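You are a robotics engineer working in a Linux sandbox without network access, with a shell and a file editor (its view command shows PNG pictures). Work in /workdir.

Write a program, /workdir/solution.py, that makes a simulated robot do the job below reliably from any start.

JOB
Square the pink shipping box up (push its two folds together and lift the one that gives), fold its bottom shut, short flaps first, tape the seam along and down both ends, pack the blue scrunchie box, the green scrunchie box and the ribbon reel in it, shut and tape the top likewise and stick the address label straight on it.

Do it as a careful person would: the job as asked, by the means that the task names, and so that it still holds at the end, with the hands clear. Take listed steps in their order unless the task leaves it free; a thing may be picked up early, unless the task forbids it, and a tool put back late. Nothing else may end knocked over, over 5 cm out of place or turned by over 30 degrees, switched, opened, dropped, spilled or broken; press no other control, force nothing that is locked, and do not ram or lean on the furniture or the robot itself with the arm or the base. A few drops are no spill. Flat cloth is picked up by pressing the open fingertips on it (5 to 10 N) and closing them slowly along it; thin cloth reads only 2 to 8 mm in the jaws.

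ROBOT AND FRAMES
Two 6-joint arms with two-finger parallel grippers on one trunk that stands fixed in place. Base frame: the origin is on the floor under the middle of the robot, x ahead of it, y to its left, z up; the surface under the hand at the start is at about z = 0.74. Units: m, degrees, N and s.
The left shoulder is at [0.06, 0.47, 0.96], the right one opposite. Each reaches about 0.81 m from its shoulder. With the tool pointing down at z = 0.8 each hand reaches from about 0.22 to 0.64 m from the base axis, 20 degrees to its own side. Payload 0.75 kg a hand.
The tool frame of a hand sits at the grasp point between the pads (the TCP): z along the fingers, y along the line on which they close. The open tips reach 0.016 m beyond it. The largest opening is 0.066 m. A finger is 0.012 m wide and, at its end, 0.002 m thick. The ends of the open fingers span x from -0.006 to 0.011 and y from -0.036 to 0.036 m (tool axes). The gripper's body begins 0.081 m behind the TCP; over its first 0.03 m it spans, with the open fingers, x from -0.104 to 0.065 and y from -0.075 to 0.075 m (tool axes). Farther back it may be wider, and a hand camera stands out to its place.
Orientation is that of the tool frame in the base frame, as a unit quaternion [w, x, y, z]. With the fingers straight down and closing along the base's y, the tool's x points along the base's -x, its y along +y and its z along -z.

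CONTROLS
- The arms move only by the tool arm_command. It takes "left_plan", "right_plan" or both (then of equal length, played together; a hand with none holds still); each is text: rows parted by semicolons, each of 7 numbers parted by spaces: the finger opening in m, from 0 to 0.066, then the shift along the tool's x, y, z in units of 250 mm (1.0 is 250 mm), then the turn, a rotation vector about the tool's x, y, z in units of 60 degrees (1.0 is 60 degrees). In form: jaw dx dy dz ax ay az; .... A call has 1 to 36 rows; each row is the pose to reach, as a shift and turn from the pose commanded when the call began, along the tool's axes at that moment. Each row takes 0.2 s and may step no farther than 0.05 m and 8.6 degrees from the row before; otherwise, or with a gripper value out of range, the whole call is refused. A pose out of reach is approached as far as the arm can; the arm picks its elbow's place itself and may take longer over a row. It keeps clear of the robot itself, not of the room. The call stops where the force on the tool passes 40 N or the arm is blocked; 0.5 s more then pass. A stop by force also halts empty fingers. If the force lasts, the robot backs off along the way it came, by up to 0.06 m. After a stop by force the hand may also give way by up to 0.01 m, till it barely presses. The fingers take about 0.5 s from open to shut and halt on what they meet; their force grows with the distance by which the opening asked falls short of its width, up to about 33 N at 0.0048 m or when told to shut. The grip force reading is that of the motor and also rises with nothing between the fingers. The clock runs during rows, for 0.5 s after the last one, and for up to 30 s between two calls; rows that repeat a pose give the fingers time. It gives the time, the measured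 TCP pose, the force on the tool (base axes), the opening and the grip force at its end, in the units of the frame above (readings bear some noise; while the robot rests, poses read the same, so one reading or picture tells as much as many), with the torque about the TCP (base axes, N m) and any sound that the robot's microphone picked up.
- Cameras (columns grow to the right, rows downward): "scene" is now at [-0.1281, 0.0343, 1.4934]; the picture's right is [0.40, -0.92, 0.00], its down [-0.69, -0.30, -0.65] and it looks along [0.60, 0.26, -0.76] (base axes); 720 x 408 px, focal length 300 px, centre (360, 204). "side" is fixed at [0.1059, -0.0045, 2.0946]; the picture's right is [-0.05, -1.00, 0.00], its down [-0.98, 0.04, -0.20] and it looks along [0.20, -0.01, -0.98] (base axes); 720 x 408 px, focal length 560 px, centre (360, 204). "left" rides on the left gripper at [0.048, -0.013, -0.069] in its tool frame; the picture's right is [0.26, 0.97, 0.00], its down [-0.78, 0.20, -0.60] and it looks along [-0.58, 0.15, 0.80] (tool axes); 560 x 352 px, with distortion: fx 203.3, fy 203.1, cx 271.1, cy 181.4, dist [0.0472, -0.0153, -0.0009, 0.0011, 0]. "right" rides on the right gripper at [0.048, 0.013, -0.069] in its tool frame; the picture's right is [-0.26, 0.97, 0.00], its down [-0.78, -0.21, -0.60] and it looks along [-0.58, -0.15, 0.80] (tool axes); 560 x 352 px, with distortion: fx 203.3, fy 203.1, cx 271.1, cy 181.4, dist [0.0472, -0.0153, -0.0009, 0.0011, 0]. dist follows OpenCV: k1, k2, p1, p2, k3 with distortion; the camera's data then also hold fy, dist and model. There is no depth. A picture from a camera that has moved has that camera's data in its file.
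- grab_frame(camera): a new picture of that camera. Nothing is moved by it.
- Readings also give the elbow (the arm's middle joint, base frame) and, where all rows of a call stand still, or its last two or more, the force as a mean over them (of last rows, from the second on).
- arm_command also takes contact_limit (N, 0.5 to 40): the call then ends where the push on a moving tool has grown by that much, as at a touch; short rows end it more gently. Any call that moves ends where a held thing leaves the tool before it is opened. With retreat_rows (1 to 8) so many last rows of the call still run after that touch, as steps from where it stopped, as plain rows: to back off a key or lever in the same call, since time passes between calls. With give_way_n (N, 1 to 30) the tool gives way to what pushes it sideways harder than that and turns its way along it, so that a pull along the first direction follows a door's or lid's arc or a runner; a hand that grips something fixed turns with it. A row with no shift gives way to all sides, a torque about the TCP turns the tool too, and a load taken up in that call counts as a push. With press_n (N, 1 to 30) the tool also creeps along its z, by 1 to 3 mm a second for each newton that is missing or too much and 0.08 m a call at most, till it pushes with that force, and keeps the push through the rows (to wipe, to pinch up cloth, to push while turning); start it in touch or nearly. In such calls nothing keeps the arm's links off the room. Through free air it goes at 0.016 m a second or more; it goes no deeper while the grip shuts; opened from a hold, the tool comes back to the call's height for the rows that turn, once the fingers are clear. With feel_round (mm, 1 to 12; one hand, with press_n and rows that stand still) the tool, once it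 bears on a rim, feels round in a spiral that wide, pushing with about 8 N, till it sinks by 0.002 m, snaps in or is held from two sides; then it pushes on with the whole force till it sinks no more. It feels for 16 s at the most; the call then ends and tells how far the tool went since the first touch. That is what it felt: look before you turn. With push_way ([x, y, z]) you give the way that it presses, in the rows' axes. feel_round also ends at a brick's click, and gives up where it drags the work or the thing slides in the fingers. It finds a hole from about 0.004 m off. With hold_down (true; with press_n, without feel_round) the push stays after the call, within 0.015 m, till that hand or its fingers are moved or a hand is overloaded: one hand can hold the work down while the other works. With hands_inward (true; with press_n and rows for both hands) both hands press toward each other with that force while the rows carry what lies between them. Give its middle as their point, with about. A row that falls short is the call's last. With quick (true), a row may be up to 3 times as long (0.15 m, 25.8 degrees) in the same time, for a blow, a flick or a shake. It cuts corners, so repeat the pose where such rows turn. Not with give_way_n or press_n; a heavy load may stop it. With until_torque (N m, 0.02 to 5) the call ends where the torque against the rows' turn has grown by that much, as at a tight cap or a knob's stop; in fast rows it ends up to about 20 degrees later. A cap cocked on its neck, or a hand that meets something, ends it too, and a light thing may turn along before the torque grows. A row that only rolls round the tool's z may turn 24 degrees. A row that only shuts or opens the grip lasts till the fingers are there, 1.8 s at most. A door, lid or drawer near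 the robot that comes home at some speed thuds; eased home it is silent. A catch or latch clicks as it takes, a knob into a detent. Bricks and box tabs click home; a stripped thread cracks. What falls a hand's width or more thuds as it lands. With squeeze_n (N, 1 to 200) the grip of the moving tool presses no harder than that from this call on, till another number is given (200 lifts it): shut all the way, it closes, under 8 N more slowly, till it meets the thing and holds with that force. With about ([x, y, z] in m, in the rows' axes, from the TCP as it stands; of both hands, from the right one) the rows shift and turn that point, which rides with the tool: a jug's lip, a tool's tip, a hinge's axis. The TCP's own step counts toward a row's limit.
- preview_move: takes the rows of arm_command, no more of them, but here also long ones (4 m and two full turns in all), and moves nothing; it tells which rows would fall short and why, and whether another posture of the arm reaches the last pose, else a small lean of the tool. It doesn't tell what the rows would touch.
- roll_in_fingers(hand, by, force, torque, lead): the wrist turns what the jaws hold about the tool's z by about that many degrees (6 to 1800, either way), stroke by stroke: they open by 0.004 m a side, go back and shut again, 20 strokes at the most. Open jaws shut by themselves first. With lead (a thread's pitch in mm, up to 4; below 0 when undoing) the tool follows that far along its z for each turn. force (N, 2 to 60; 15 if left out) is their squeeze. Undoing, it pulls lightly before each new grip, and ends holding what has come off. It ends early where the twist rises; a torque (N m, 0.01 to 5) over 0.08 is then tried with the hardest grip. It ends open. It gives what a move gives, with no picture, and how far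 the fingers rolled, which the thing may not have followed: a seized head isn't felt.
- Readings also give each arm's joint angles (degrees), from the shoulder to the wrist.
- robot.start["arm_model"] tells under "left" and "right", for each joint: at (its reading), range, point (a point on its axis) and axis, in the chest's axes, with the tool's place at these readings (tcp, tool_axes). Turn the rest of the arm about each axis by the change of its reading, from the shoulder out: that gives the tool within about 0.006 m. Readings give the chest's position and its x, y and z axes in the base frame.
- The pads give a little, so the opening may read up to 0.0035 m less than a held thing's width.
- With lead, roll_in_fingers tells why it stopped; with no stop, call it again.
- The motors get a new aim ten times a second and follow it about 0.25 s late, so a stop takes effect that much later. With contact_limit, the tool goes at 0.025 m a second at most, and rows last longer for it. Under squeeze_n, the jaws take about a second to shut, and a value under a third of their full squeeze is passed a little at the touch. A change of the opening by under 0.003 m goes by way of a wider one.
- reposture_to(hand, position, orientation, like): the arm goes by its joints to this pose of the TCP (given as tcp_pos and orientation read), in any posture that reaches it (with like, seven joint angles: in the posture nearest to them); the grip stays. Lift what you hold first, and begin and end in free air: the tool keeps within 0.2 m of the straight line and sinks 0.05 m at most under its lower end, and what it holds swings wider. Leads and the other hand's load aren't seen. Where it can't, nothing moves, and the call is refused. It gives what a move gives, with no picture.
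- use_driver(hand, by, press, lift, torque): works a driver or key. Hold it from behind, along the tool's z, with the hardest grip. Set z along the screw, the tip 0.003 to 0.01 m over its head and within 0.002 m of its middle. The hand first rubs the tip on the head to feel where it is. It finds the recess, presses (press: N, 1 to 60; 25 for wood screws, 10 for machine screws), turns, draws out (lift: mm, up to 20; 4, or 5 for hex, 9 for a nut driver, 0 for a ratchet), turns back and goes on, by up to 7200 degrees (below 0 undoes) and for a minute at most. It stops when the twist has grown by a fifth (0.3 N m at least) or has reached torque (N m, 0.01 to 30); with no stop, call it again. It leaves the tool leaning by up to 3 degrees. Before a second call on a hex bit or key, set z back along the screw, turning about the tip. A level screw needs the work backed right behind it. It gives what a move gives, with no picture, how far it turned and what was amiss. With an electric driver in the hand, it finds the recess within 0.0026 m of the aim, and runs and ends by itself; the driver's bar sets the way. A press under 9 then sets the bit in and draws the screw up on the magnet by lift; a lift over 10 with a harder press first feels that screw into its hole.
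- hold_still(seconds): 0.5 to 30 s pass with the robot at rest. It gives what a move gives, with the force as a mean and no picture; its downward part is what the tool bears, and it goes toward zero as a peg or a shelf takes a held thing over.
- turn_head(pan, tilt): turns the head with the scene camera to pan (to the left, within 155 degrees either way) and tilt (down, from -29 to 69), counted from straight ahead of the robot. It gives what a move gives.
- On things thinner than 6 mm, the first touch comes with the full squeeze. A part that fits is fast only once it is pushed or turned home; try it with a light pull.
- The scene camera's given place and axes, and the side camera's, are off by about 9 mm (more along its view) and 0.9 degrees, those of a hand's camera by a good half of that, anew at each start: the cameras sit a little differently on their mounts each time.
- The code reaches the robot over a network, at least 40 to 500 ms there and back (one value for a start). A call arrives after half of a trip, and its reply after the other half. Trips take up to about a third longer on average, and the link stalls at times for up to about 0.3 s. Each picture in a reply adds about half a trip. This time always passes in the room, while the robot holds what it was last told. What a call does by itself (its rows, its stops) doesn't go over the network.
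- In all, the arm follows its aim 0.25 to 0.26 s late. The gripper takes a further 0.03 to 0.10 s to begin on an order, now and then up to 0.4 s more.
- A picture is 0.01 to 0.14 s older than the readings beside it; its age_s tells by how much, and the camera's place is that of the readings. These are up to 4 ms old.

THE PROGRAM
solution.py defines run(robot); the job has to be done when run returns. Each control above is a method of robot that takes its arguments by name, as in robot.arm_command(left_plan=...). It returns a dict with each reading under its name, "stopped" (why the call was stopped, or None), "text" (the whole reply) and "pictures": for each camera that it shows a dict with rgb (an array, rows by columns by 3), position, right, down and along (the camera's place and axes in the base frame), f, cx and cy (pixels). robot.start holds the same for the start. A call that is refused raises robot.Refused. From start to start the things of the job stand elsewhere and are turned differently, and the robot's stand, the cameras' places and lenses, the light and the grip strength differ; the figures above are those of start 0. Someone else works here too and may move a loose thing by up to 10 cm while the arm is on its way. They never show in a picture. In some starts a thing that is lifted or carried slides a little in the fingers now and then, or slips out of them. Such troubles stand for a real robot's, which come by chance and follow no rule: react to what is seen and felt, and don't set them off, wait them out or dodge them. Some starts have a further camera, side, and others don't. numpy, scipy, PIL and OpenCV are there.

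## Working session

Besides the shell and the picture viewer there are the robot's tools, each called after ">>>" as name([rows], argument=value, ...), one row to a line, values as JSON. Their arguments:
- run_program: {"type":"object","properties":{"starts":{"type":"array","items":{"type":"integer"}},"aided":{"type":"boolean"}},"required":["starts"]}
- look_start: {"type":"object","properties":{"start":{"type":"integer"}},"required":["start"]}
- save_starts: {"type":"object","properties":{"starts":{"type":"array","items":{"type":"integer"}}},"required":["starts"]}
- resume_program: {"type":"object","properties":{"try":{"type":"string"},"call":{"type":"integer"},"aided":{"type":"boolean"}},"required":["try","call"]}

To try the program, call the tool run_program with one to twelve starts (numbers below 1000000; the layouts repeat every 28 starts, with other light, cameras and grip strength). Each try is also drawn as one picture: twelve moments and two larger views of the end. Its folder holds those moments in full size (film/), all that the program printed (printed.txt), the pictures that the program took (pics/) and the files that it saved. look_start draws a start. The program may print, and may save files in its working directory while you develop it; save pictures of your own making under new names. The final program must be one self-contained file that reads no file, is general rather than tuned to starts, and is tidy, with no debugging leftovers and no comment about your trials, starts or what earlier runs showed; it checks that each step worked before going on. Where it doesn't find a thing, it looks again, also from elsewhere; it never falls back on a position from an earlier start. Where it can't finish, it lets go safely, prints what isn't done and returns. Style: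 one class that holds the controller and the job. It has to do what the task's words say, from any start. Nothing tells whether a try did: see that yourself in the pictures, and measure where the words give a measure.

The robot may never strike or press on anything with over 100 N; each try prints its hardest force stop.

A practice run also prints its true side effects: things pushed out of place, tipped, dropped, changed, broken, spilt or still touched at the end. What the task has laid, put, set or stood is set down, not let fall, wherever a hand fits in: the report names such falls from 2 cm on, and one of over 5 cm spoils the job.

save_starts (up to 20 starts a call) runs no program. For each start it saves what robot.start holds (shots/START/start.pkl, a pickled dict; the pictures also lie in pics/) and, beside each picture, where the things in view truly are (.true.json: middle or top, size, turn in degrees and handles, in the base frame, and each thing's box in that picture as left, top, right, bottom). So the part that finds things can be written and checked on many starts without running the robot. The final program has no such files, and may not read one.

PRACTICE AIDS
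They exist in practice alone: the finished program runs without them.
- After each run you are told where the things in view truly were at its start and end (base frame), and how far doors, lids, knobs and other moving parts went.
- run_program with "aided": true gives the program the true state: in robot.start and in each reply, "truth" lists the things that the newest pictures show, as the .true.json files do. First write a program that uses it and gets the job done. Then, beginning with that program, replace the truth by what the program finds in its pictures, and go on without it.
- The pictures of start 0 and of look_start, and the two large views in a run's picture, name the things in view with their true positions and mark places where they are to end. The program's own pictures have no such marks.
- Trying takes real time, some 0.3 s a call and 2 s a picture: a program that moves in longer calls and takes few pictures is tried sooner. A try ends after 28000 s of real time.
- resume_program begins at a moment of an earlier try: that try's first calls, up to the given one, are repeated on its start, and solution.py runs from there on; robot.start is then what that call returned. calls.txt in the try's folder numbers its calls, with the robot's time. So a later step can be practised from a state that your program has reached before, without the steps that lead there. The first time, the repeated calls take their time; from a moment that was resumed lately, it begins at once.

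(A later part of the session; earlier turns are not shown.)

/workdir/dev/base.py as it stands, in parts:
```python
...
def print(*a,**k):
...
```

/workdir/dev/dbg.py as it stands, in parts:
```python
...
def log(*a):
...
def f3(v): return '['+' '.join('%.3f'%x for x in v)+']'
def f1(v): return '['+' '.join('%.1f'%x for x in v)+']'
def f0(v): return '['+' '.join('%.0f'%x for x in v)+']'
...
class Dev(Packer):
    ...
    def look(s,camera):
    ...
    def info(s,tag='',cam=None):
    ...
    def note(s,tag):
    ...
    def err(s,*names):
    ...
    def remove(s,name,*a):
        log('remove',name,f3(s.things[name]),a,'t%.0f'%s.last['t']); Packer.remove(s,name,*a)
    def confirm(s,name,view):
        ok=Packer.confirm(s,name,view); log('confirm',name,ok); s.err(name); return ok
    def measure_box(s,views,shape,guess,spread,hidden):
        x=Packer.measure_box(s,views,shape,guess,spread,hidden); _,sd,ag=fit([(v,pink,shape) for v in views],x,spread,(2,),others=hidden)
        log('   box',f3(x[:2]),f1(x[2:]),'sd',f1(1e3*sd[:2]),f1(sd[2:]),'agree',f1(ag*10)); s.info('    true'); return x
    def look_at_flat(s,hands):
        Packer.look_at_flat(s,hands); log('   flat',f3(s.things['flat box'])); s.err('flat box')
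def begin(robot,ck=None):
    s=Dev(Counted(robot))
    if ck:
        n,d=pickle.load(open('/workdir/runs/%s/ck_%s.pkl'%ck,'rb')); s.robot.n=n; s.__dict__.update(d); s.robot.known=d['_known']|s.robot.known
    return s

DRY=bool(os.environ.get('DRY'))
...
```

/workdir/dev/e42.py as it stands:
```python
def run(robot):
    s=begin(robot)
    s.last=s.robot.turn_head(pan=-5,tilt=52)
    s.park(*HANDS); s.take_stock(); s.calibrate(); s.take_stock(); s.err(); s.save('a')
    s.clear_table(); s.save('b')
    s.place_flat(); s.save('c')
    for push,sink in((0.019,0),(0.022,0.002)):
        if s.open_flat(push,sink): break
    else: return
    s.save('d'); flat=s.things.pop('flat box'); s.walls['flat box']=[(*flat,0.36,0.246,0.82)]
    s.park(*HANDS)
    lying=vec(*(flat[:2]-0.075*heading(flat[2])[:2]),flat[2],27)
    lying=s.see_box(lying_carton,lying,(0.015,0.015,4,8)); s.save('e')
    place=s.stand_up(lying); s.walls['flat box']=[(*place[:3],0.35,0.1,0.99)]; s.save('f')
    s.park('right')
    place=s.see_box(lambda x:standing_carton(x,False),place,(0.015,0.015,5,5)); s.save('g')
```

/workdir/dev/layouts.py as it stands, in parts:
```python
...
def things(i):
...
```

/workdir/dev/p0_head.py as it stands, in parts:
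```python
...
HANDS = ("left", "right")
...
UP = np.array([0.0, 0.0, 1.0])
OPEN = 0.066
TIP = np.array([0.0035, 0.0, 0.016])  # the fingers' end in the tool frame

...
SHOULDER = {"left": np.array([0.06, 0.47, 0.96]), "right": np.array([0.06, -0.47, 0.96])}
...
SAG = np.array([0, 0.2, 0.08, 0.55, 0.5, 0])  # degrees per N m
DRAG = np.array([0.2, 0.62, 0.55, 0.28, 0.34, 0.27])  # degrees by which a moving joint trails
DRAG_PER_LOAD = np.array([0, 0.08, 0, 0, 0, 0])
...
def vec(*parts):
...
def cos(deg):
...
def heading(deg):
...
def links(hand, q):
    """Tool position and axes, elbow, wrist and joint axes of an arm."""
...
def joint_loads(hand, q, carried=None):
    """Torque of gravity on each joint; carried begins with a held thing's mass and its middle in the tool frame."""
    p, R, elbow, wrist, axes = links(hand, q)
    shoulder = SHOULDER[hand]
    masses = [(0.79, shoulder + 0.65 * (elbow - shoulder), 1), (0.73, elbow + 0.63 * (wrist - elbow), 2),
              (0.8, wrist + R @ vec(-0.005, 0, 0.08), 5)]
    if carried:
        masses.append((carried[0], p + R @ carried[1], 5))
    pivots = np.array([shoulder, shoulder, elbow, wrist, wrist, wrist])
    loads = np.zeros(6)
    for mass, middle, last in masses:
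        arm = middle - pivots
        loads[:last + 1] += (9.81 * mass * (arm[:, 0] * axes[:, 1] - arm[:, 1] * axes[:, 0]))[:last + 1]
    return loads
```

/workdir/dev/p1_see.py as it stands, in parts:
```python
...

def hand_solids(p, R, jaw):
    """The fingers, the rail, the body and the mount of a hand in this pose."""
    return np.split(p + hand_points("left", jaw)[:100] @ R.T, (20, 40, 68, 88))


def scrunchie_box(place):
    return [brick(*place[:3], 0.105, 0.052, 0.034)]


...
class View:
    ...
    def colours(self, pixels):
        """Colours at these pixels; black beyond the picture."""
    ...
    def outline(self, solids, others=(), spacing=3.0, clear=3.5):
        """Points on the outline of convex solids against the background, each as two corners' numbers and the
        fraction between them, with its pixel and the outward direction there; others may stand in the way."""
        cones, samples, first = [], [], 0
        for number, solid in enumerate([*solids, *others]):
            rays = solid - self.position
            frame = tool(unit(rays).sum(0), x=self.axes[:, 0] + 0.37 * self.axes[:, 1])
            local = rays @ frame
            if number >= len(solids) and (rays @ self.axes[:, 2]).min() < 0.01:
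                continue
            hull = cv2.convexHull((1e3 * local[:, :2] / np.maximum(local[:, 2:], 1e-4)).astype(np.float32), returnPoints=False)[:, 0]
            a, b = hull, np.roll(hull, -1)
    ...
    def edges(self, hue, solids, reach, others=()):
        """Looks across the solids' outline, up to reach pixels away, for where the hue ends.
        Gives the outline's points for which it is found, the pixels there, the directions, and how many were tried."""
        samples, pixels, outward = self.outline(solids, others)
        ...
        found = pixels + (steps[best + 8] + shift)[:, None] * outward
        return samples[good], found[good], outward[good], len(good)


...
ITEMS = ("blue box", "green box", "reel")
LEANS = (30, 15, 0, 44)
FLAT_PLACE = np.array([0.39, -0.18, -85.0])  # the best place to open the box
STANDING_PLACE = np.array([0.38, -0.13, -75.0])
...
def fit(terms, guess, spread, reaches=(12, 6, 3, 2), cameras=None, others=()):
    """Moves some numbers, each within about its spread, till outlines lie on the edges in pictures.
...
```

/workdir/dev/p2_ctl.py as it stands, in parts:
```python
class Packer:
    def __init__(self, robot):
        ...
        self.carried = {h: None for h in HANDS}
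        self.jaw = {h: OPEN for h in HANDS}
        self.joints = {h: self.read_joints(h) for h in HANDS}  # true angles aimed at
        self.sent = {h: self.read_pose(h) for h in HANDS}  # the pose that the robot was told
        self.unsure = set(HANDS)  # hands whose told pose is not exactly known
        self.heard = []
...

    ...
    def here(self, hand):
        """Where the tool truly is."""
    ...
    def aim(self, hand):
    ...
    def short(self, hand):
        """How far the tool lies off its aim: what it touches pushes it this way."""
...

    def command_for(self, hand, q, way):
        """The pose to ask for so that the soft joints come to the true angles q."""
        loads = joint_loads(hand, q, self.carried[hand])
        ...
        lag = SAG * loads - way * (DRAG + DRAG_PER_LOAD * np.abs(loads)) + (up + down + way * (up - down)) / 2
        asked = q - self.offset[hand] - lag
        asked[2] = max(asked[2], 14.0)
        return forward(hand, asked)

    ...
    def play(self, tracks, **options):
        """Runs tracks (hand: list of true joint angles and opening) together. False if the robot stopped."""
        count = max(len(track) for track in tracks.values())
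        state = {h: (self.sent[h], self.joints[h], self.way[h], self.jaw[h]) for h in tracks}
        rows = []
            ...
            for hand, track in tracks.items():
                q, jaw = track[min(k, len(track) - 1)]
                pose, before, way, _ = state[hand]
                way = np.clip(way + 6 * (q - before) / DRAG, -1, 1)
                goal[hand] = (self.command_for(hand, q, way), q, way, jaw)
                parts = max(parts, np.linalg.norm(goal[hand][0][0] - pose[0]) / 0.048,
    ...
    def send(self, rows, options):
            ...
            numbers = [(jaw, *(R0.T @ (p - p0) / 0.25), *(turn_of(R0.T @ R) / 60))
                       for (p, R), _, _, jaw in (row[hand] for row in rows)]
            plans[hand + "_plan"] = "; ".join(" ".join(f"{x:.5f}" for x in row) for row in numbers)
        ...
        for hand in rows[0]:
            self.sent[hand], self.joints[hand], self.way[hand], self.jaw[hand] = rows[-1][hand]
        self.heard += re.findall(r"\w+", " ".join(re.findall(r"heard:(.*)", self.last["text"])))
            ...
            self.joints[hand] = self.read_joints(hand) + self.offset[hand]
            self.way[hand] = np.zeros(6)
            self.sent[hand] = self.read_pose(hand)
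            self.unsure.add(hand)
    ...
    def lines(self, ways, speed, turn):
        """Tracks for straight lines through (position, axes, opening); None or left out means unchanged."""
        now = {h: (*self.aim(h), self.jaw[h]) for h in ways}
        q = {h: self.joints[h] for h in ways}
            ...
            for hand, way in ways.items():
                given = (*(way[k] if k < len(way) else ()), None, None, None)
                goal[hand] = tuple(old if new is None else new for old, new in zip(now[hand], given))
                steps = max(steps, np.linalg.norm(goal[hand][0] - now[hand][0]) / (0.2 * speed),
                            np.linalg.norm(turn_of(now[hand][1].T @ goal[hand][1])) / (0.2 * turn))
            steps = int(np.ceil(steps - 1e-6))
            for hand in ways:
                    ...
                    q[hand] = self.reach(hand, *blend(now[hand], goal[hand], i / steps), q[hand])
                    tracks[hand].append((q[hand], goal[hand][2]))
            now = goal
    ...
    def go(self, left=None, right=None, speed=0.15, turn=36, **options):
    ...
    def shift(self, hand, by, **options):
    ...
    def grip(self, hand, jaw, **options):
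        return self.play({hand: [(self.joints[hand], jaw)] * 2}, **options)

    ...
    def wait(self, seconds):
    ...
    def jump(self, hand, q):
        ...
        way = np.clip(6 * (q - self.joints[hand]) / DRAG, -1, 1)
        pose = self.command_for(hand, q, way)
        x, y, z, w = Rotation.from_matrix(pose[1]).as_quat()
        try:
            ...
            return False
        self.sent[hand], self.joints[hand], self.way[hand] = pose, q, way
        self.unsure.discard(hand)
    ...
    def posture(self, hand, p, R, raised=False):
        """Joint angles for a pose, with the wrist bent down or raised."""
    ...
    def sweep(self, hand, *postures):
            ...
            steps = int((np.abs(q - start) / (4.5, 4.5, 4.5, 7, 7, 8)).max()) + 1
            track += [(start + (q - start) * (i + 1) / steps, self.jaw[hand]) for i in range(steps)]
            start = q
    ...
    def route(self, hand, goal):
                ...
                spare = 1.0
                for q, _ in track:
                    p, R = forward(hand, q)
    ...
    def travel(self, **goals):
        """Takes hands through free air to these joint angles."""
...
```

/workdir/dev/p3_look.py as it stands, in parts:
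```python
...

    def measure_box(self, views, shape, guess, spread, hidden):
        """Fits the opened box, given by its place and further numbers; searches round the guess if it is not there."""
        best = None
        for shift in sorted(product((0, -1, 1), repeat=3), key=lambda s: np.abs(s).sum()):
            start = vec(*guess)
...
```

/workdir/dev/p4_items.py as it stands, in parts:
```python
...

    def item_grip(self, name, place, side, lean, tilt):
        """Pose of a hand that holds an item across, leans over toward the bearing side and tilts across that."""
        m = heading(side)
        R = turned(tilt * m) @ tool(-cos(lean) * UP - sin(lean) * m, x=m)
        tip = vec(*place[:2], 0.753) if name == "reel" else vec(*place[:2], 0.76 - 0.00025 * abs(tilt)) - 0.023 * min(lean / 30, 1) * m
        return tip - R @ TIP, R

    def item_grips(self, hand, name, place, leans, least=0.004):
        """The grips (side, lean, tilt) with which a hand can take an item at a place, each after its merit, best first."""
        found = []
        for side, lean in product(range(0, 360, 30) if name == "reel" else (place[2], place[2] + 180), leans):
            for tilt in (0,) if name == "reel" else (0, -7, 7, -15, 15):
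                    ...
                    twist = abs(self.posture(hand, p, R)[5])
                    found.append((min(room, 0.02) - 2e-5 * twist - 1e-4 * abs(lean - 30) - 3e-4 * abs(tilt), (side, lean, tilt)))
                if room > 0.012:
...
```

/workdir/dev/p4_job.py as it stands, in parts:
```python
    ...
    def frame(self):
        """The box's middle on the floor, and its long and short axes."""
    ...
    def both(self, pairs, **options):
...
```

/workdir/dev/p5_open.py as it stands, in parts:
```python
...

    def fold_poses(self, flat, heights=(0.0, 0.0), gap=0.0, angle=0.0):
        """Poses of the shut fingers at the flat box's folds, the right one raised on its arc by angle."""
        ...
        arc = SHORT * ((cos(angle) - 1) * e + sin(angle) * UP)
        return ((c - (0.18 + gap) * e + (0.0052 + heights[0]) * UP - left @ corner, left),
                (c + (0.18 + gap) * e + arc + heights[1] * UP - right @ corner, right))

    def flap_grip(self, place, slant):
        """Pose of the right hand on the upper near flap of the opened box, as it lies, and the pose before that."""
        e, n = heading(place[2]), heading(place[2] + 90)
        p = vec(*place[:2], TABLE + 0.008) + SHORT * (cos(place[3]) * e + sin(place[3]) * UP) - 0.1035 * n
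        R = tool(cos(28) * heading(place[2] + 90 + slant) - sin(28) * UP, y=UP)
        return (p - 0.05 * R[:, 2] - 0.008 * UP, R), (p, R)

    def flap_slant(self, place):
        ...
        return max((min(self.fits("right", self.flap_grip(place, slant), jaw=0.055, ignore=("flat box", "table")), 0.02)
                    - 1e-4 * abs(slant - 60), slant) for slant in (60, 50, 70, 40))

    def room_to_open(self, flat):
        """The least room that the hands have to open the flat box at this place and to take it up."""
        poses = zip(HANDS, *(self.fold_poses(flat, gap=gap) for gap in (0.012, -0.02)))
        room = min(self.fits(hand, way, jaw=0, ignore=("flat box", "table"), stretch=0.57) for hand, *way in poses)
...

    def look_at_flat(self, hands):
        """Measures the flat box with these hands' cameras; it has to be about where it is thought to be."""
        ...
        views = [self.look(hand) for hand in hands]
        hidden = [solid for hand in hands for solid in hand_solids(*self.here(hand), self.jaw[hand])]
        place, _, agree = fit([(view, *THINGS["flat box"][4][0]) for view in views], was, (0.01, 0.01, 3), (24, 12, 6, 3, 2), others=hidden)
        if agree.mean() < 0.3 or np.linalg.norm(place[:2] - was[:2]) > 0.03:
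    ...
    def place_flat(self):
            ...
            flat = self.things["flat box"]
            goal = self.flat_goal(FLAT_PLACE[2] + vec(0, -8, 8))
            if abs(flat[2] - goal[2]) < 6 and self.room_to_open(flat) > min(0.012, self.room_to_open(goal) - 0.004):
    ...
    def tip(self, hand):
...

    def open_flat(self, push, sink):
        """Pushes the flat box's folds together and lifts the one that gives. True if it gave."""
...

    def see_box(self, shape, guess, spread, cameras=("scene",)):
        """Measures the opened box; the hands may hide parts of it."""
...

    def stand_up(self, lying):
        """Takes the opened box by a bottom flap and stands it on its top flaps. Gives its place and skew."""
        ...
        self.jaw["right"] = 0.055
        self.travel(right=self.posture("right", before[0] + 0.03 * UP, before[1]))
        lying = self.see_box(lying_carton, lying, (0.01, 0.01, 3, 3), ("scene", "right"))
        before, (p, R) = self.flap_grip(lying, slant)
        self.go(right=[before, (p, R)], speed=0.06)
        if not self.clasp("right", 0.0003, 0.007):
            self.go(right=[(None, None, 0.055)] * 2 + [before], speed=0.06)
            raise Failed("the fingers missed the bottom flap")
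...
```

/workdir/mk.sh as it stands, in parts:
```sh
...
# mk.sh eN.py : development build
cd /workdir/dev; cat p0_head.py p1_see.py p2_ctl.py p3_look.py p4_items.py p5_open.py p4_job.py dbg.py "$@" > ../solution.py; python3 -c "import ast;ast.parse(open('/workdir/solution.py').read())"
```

View /workdir/tmp/a.png

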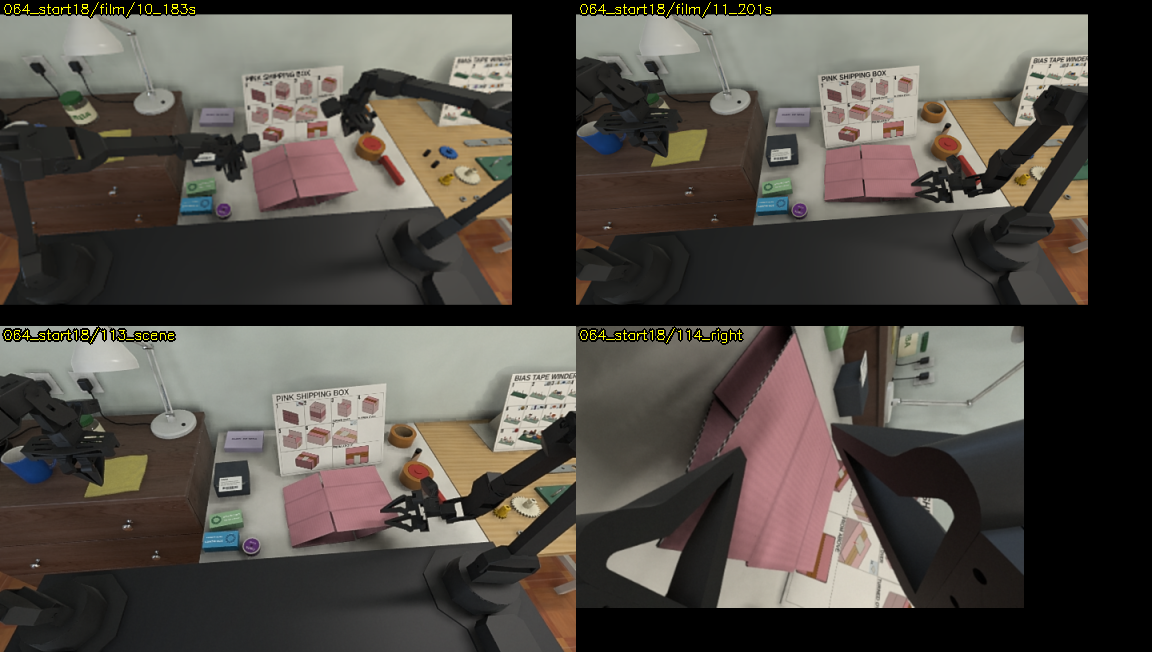

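```bash
cd /workdir/dev; python3 - <<'EOF'
from layouts import things
print([(i,t['centre'][0],t['centre'][1],t['yaw']) for i in range(28) for t in things(i) if 'leaflet' in t['name']], [t for t in things(18) if 'leaflet' in t['name']])
s=open('p0_head.py').read()
s=s.replace("DRAG = np.array([0.2,","GIVE = np.array([0.33, 0.16, 0.08, 0.6, 0.52, 1.0])  # degrees per N m of a push with the tool\nDRAG = np.array([0.2,")
s+='''

def joint_efforts(hand, q, force, point):
    """Torque that each joint needs to push with this force at a point given in the tool frame."""
    p, R, elbow, wrist, axes = links(hand, q)
    pivots = np.array([SHOULDER[hand], SHOULDER[hand], elbow, wrist, wrist, wrist])
    return (np.cross(p + R @ point - pivots, force) * axes).sum(1)
'''
open('p0_head.py','w').write(s.replace("    return loads\n\n\n\n","    return loads\n\n\n"))

s=open('p2_ctl.py').read()
s=s.replace("        self.jaw = {h: OPEN for h in HANDS}\n","        self.jaw = {h: OPEN for h in HANDS}\n        self.force = {h: np.zeros(3) for h in HANDS}  # the push that the tool is to exert\n        self.contact = {h: TIP for h in HANDS}  # where it does so, in the tool frame\n")
s=s.replace('''    def command_for(self, hand, q, way):
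        """The pose to ask for so that the soft joints come to the true angles q."""''','''    def command_for(self, hand, q, way, force):
        """The pose to ask for so that the soft joints come to the true angles q, and push with that force."""''')
s=s.replace("asked = q - self.offset[hand] - lag\n","asked = q - self.offset[hand] - lag + GIVE * joint_efforts(hand, q, force, self.contact[hand])\n")
s=s.replace("list of true joint angles and opening) together","list of true joint angles, opening and push) together")
s=s.replace("state = {h: (self.sent[h], self.joints[h], self.way[h], self.jaw[h]) for h in tracks}","state = {h: (self.sent[h], self.joints[h], self.way[h]) for h in tracks}")
s=s.replace("q, jaw = track[min(k, len(track) - 1)]\n                pose, before, way, _ = state[hand]","q, jaw, force = track[min(k, len(track) - 1)]\n                pose, before, way = state[hand][:3]")
s=s.replace("(self.command_for(hand, q, way), q, way, jaw)","(self.command_for(hand, q, way, force), q, way, jaw, force)")
s=s.replace("for (p, R), _, _, jaw in (row[hand]","for (p, R), _, _, jaw, _ in (row[hand]")
s=s.replace("self.way[hand], self.jaw[hand] = rows[-1][hand]","self.way[hand], self.jaw[hand], self.force[hand] = rows[-1][hand]")
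s=s.replace("            self.way[hand] = np.zeros(6)\n","            self.way[hand], self.force[hand] = np.zeros(6), np.zeros(3)\n")
s=s.replace('through (position, axes, opening); None','through (position, axes, opening, push); None')
s=s.replace("now = {h: (*self.aim(h), self.jaw[h]) for h in ways}","now = {h: (*self.aim(h), self.jaw[h], self.force[h]) for h in ways}")
s=s.replace("None, None, None)\n                goal","None, None, None, None)\n                goal")
s=s.replace("""                steps = max(steps, np.linalg.norm(goal[hand][0] - now[hand][0]) / (0.2 * speed),
""","""                steps = max(steps, np.linalg.norm(goal[hand][0] - now[hand][0]) / (0.2 * speed),
                            np.linalg.norm(goal[hand][3] - now[hand][3]) / 4,
""")
s=s.replace("tracks[hand].append((q[hand], goal[hand][2]))","tracks[hand].append((q[hand], goal[hand][2], now[hand][3] + i / steps * (goal[hand][3] - now[hand][3])))")
s=s.replace("[(self.joints[hand], jaw)] * 2","[(self.joints[hand], jaw, self.force[hand])] * 2")
s=s.replace("pose = self.command_for(hand, q, way)\n        x, y","pose = self.command_for(hand, q, way, FREE)\n        x, y")
s=s.replace("self.sent[hand], self.joints[hand], self.way[hand] = pose, q, way","self.sent[hand], self.joints[hand], self.way[hand], self.force[hand] = pose, q, way, FREE")
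s=s.replace("(i + 1) / steps, self.jaw[hand]) for i","(i + 1) / steps, self.jaw[hand], FREE) for i").replace("for q, _ in track:","for q, *_ in track:")
s=s.replace("self.force = {h: np.zeros(3) for","self.force = {h: FREE for").replace("np.zeros(6), np.zeros(3)\n","np.zeros(6), FREE\n")
open('p2_ctl.py','w').write(s)
s=open('p0_head.py').read()
s=s.replace("OPEN = 0.066\n","FREE = np.zeros(3)  # no push\nOPEN = 0.066\n"); open('p0_head.py','w').write(s)

s=open('p1_see.py').read()
s=s.replace("        return samples[good], found[good], outward[good], len(good)","""        middle = len(steps) // 2
        hidden = colours[:, middle - 8:middle + 9].mean(2).min(1) < 0.3
        tried = len(good) if hue in (white, dark) else max((good | ~hidden).sum(), 0.25 * len(good))
        return samples[good], found[good], outward[good], tried""")
s=s.replace("the directions, and how many were tried.","the directions, and how many lay open to view.")
s=s.replace("LEANS = (30, 15, 0, 44)","PACKING = (30, 0.023)  # a hand's lean on an item, and how far off the middle it holds it\nHOLDS = (PACKING, (15, 0.012), (0, 0), (44, 0.023), (30, 0.04))")
s=s.replace("np.array([0.39, -0.18, -85.0])","np.array([0.395, -0.18, -79.0])")
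a=s.index('def hand_solids');b=s.index('def scrunchie_box'); s=s[:a]+s[b:]
s=s.replace('''            if number >= len(solids) and (rays @ self.axes[:, 2]).min() < 0.01:
                continue
''','')
open('p1_see.py','w').write(s)

s=open('p3_look.py').read()
s=s.replace("def measure_box(self, views, shape, guess, spread, hidden):","def see_box(self, shape, guess, spread, cameras=(\"scene\",)):").replace(", others=hidden)",")").replace('''if it is not there."""
        best = None''','''if it is not there."""
        views = [self.look(camera) for camera in cameras]
        best = None''')
open('p3_look.py','w').write(s)

s=open('p4_items.py').read()
s=s.replace("def item_grip(self, name, place, side, lean, tilt):","def item_grip(self, name, place, side, hold, tilt):").replace("        m = heading(side)\n","        m, (lean, off) = heading(side), hold\n").replace(" - 0.023 * min(lean / 30, 1) * m"," - off * m")
s=s.replace("place, leans, least","place, holds, least").replace("(side, lean, tilt) with which","(side, hold, tilt) with which").replace("for side, lean in product(","for side, hold in product(").replace("180), leans):","180), holds):").replace("place, side, lean, tilt)\n                room","place, side, hold, tilt)\n                room")
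s=s.replace("- 1e-4 * abs(lean - 30) - 3e-4 * abs(tilt), (side, lean, tilt)))","- 1e-3 * HOLDS.index(hold) - 3e-4 * abs(tilt), (side, hold, tilt)))").replace("[30])","[PACKING])").replace("LEANS","HOLDS")
open('p4_items.py','w').write(s)

s=open('p5_open.py').read()
a=s.index('    def see_box(');b=s.index('    def stand_up'); s=s[:a]+s[b:]
s=s.replace("        hidden = [solid for hand in hands for solid in hand_solids(*self.here(hand), self.jaw[hand])]\n","").replace(", others=hidden)",")")
s=s.replace("- 0.1035 * n","- 0.105 * n").replace("        return (p - 0.05 * R[:, 2] - 0.008 * UP, R), (p, R)","        return (p - 0.036 / cos(slant) * heading(place[2] + 90 + slant) + 0.003 * UP, R), (p, R)")
s=s.replace("abs(slant - 60), slant) for slant in (60, 50, 70, 40))","abs(slant - 58), slant) for slant in (58, 50, 42))")
s=s.replace("vec(0, -8, 8)","vec(0, -7, 7)")
s=s.replace("before[0] + 0.03 * UP, before[1]))","before[0] + 0.06 * UP, before[1]))")
s=s.replace("""        before, (p, R) = self.flap_grip(lying, slant)
        self.go(right=[before, (p, R)], speed=0.06)
""","""        before, (p, R) = self.flap_grip(lying, slant)
        self.go(right=[before, (p, R)], speed=0.06)
        self.note("at flap")
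""")
a=s.index('    def open_flat(');b=s.index('    def stand_up')
s=s[:a]+'''    def open_flat(self, push):
        """Pushes the flat box's folds together with this force and lifts the one that gives. True if it gave."""
        flat = self.things["flat box"]
        self.jaw.update(left=0.0, right=0.0)
        self.travel(**{h: self.posture(h, *pose) for h, pose in zip(HANDS, self.fold_poses(flat, (0.05, 0.05), (0.01, 0.01)))})
        self.look_at_flat(HANDS)
        flat = self.things["flat box"]
        e = heading(flat[2])
        self.both([self.fold_poses(flat, (height, height), (0.009, 0.009)) for height in (0.015, -0.005)], speed=0.04)
        level = vec(*(self.short(hand)[2] - 0.005 for hand in HANDS))

        def poses(gaps, push, angle=0.0, heights=(-0.001, 0.005)):
            left, right = self.fold_poses(flat, level + heights, gaps, angle)
            return (*left, 0.0, push * e), (*right, 0.0, -push * e)

        def span():
            return np.linalg.norm(self.tip("left") - self.tip("right"))

        self.both([poses((0.007, 0.007), 0, heights=(0.002, 0.005)), poses((-0.003, 0.007), 0), poses((-0.003, 0.001), 0),
                   poses((-0.003, 0.001), push)], speed=0.03)
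        self.note("pushed %s %.1f" % (f1(1e3 * level), 1e3 * span()))
        before = span()
        pushed = self.both([poses((-0.003, 0.001), push, angle) for angle in (3, 6, 9, 12)], speed=0.02)
        self.note("half %.1f" % (1e3 * (before - span())))
        pushed = pushed and self.both([poses((-0.003, 0.001), push, angle) for angle in (16, 20, 24)], speed=0.02)
        self.note("lifted %.1f" % (1e3 * (before - span())))
        gave = pushed and -self.short("right") @ e < 0.012 and span() < before - 0.004
        if gave:
            self.both([poses((-0.003, 0.001), 8, angle) for angle in (33, 48, 60, 68)], speed=0.1)
            self.wait(4)
            self.note("raised")
            p = self.aim("right")[0]
            self.go(left=(None, None, None, FREE), right=[(p + 0.016 * e + 0.006 * UP, None, None, FREE), (p + 0.06 * e + 0.06 * UP,)], speed=0.05)
            self.shift("left", 0.1 * UP - 0.015 * e)
        else:
            self.both([poses((-0.003, 0.001), 0), poses((0.009, 0.009), 0, heights=(0.004, 0.006)), poses((0.009, 0.009), 0, heights=(0.06, 0.06))], speed=0.06)
        return gave

'''+s[b:]
s=s.replace("def fold_poses(self, flat, heights=(0.0, 0.0), gap=0.0, angle=0.0):","def fold_poses(self, flat, heights, gaps, angle=0.0):").replace("c - (0.18 + gap) * e","c - (0.18 + gaps[0]) * e").replace("c + (0.18 + gap) * e","c + (0.18 + gaps[1]) * e").replace("self.fold_poses(flat, gap=gap) for gap in (0.012, -0.02)","self.fold_poses(flat, (0, 0), (gap, gap)) for gap in (0.012, -0.008)")
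open('p5_open.py','w').write(s)

s=open('dbg.py').read()
a=s.index('    def measure_box(');b=s.index('    def look_at_flat')
s=s[:a]+'''    def see_box(s,shape,guess,spread,cameras=('scene',)):
        V=[]; lk=s.look; s.look=lambda c:V.append(lk(c)) or V[-1]
        try: x=Packer.see_box(s,shape,guess,spread,cameras)
        finally: del s.look
        _,sd,ag=fit([(v,pink,shape) for v in V],x,spread,(2,))
        s.info('box %s %s ag %s'%(f3(x[:2]),f1(x[2:]),f0(ag*100))); return x
'''+s[b:]
s=s.replace("log('   flat',f3(s.things['flat box'])); s.err('flat box')","s.verbose and s.err('flat box')")
s=s.replace("log('remove',name,f3(s.things[name]),a,'t%.0f'%s.last['t'])","log('remove',name,f3(s.things[name]),a[0],a[1][1:],f3(a[2]),'t%.0f'%s.last['t'])").replace("log('confirm',name,ok); s.err(name); return ok","ok or log('confirm',name,ok); return ok")
s=s.replace("s.__dict__.update(d);","s.__dict__.update(d);")
s+='''
def run(robot):
    import traceback
    try: main(robot)
    except Exception as ex:
        if DRY: raise
        log('CRASH',repr(ex),' < '.join('%s:%d'%(f.name,f.lineno) for f in traceback.extract_tb(ex.__traceback__)[::-1]))
'''
open('dbg.py','w').write(s)
s=open('e42.py').read().replace('def run','def main').replace("for push,sink in((0.019,0),(0.022,0.002)):","for push in(18,22):").replace("push,sink)","push)")
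open('e42.py','w').write(s)
EOF
../mk.sh e42.py; for i in 7 20; do W=0.002 python3 dry.py $i 2>&1 | tail -5;  grep -E "remove" ../tmp/dry/log.txt; done; sed -i 's/hidden=.*/hidden=()/; s/^tile.*//' v15.py; python3 v15.py
```

```text
[(1, 0.688, -0.254, -85.0), (6, 0.634, -0.228, -88.0), (7, 0.7, -0.174, -92.0), (8, 0.766, -0.238, -90.0), (9, 0.742, -0.233, -93.0), (14, 0.682, -0.166, -92.0), (18, 0.665, -0.226, -84.0), (19, 0.666, -0.182, -86.0), (25, 0.718, -0.233, -87.0)] [{'name': 'shipping box leaflet', 'centre': [0.665, -0.226, 0.873], 'size': [0.42, 0.193, 0.265], 'yaw': -84.0, 'tilt': 0, 'foot_top_z': [0.74, 1.005], 'box': [-20, 172, 197, 363]}]
dry ok, t 104
remove blue box [0.417 0.081 120.738] left ((30, 0.023), 0) [0.280 0.262 90.000] t7
remove reel [0.497 -0.056 0.000] left ((44, 0.023), 0) [0.256 0.142 0.000] t22
dry ok, t 89
remove blue box [0.510 0.268 -1.204] left ((0, 0), 7) [0.368 0.190 90.000] t7
remove green box [0.325 0.092 160.195] left ((0, 0), -7) [0.284 0.142 90.000] t24
064_start0 [ 392.79 -159.48  -86.84] [ 393.42 -159.19  -87.3 ] [0.36 0.14 0.1 ] [0.22 0.65]
064_start7 [ 353.37 -176.71  -58.86] [ 353.2  -177.07  -58.97] [0.38 0.22 0.17] [0.35 0.97]
064_start27 [ 413.3  -226.02  -87.75] [ 414.75 -224.86  -87.83] [0.18 0.14 0.07] [0.49 0.57]
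```

```bash
cd /workdir; ls; ls dev; wc -l dev/p*.py dev/dbg.py dev/e42.py; cat mk.sh
```

```text
dev
last.sh
lib_view.py
mk.sh
pics
runs
shots
show.sh
solution.py
start0
tmp
base.py
calfit.py
calfit2.py
calfit3.py
dbg.py
dry.py
e1.py
e10.py
e11.py
e12.py
e13.py
e14.py
e15.py
e16.py
e17.py
e18.py
e19.py
e2.py
e20.py
e21.py
e22.py
e23.py
e24.py
e25.py
e26.py
e27.py
e28.py
e29.py
e3.py
e30.py
e31.py
e32.py
e33.py
e34.py
e35.py
e36.py
e4.py
e40.py
e41.py
e42.py
e5.py
e6.py
e7.py
e8.py
e9.py
fl.py
geo.py
handview.py
layouts.py
old_ctl.py
old_dbg.py
old_job.py
p0_head.py
p1_see.py
p2_ctl.py
p3_look.py
p4_items.py
p4_job.py
p5_open.py
t1.py
t2.py
t3.py
t4.py
tc.py
v0.py
v1.py
v10.py
v11.py
v12.py
v13.py
v14.py
v15.py
v2.py
v3.py
v4.py
v5.py
v6.py
v7.py
v8.py
v9.py
  186 dev/p0_head.py
  366 dev/p1_see.py
  248 dev/p2_ctl.py
  130 dev/p3_look.py
  122 dev/p4_items.py
  157 dev/p4_job.py
  162 dev/p5_open.py
  108 dev/dbg.py
   16 dev/e42.py
 1495 total
#!/bin/bash
# mk.sh eN.py : development build
cd /workdir/dev; cat p0_head.py p1_see.py p2_ctl.py p3_look.py p4_items.py p5_open.py p4_job.py dbg.py "$@" > ../solution.py; python3 -c "import ast;ast.parse(open('/workdir/solution.py').read())"
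```

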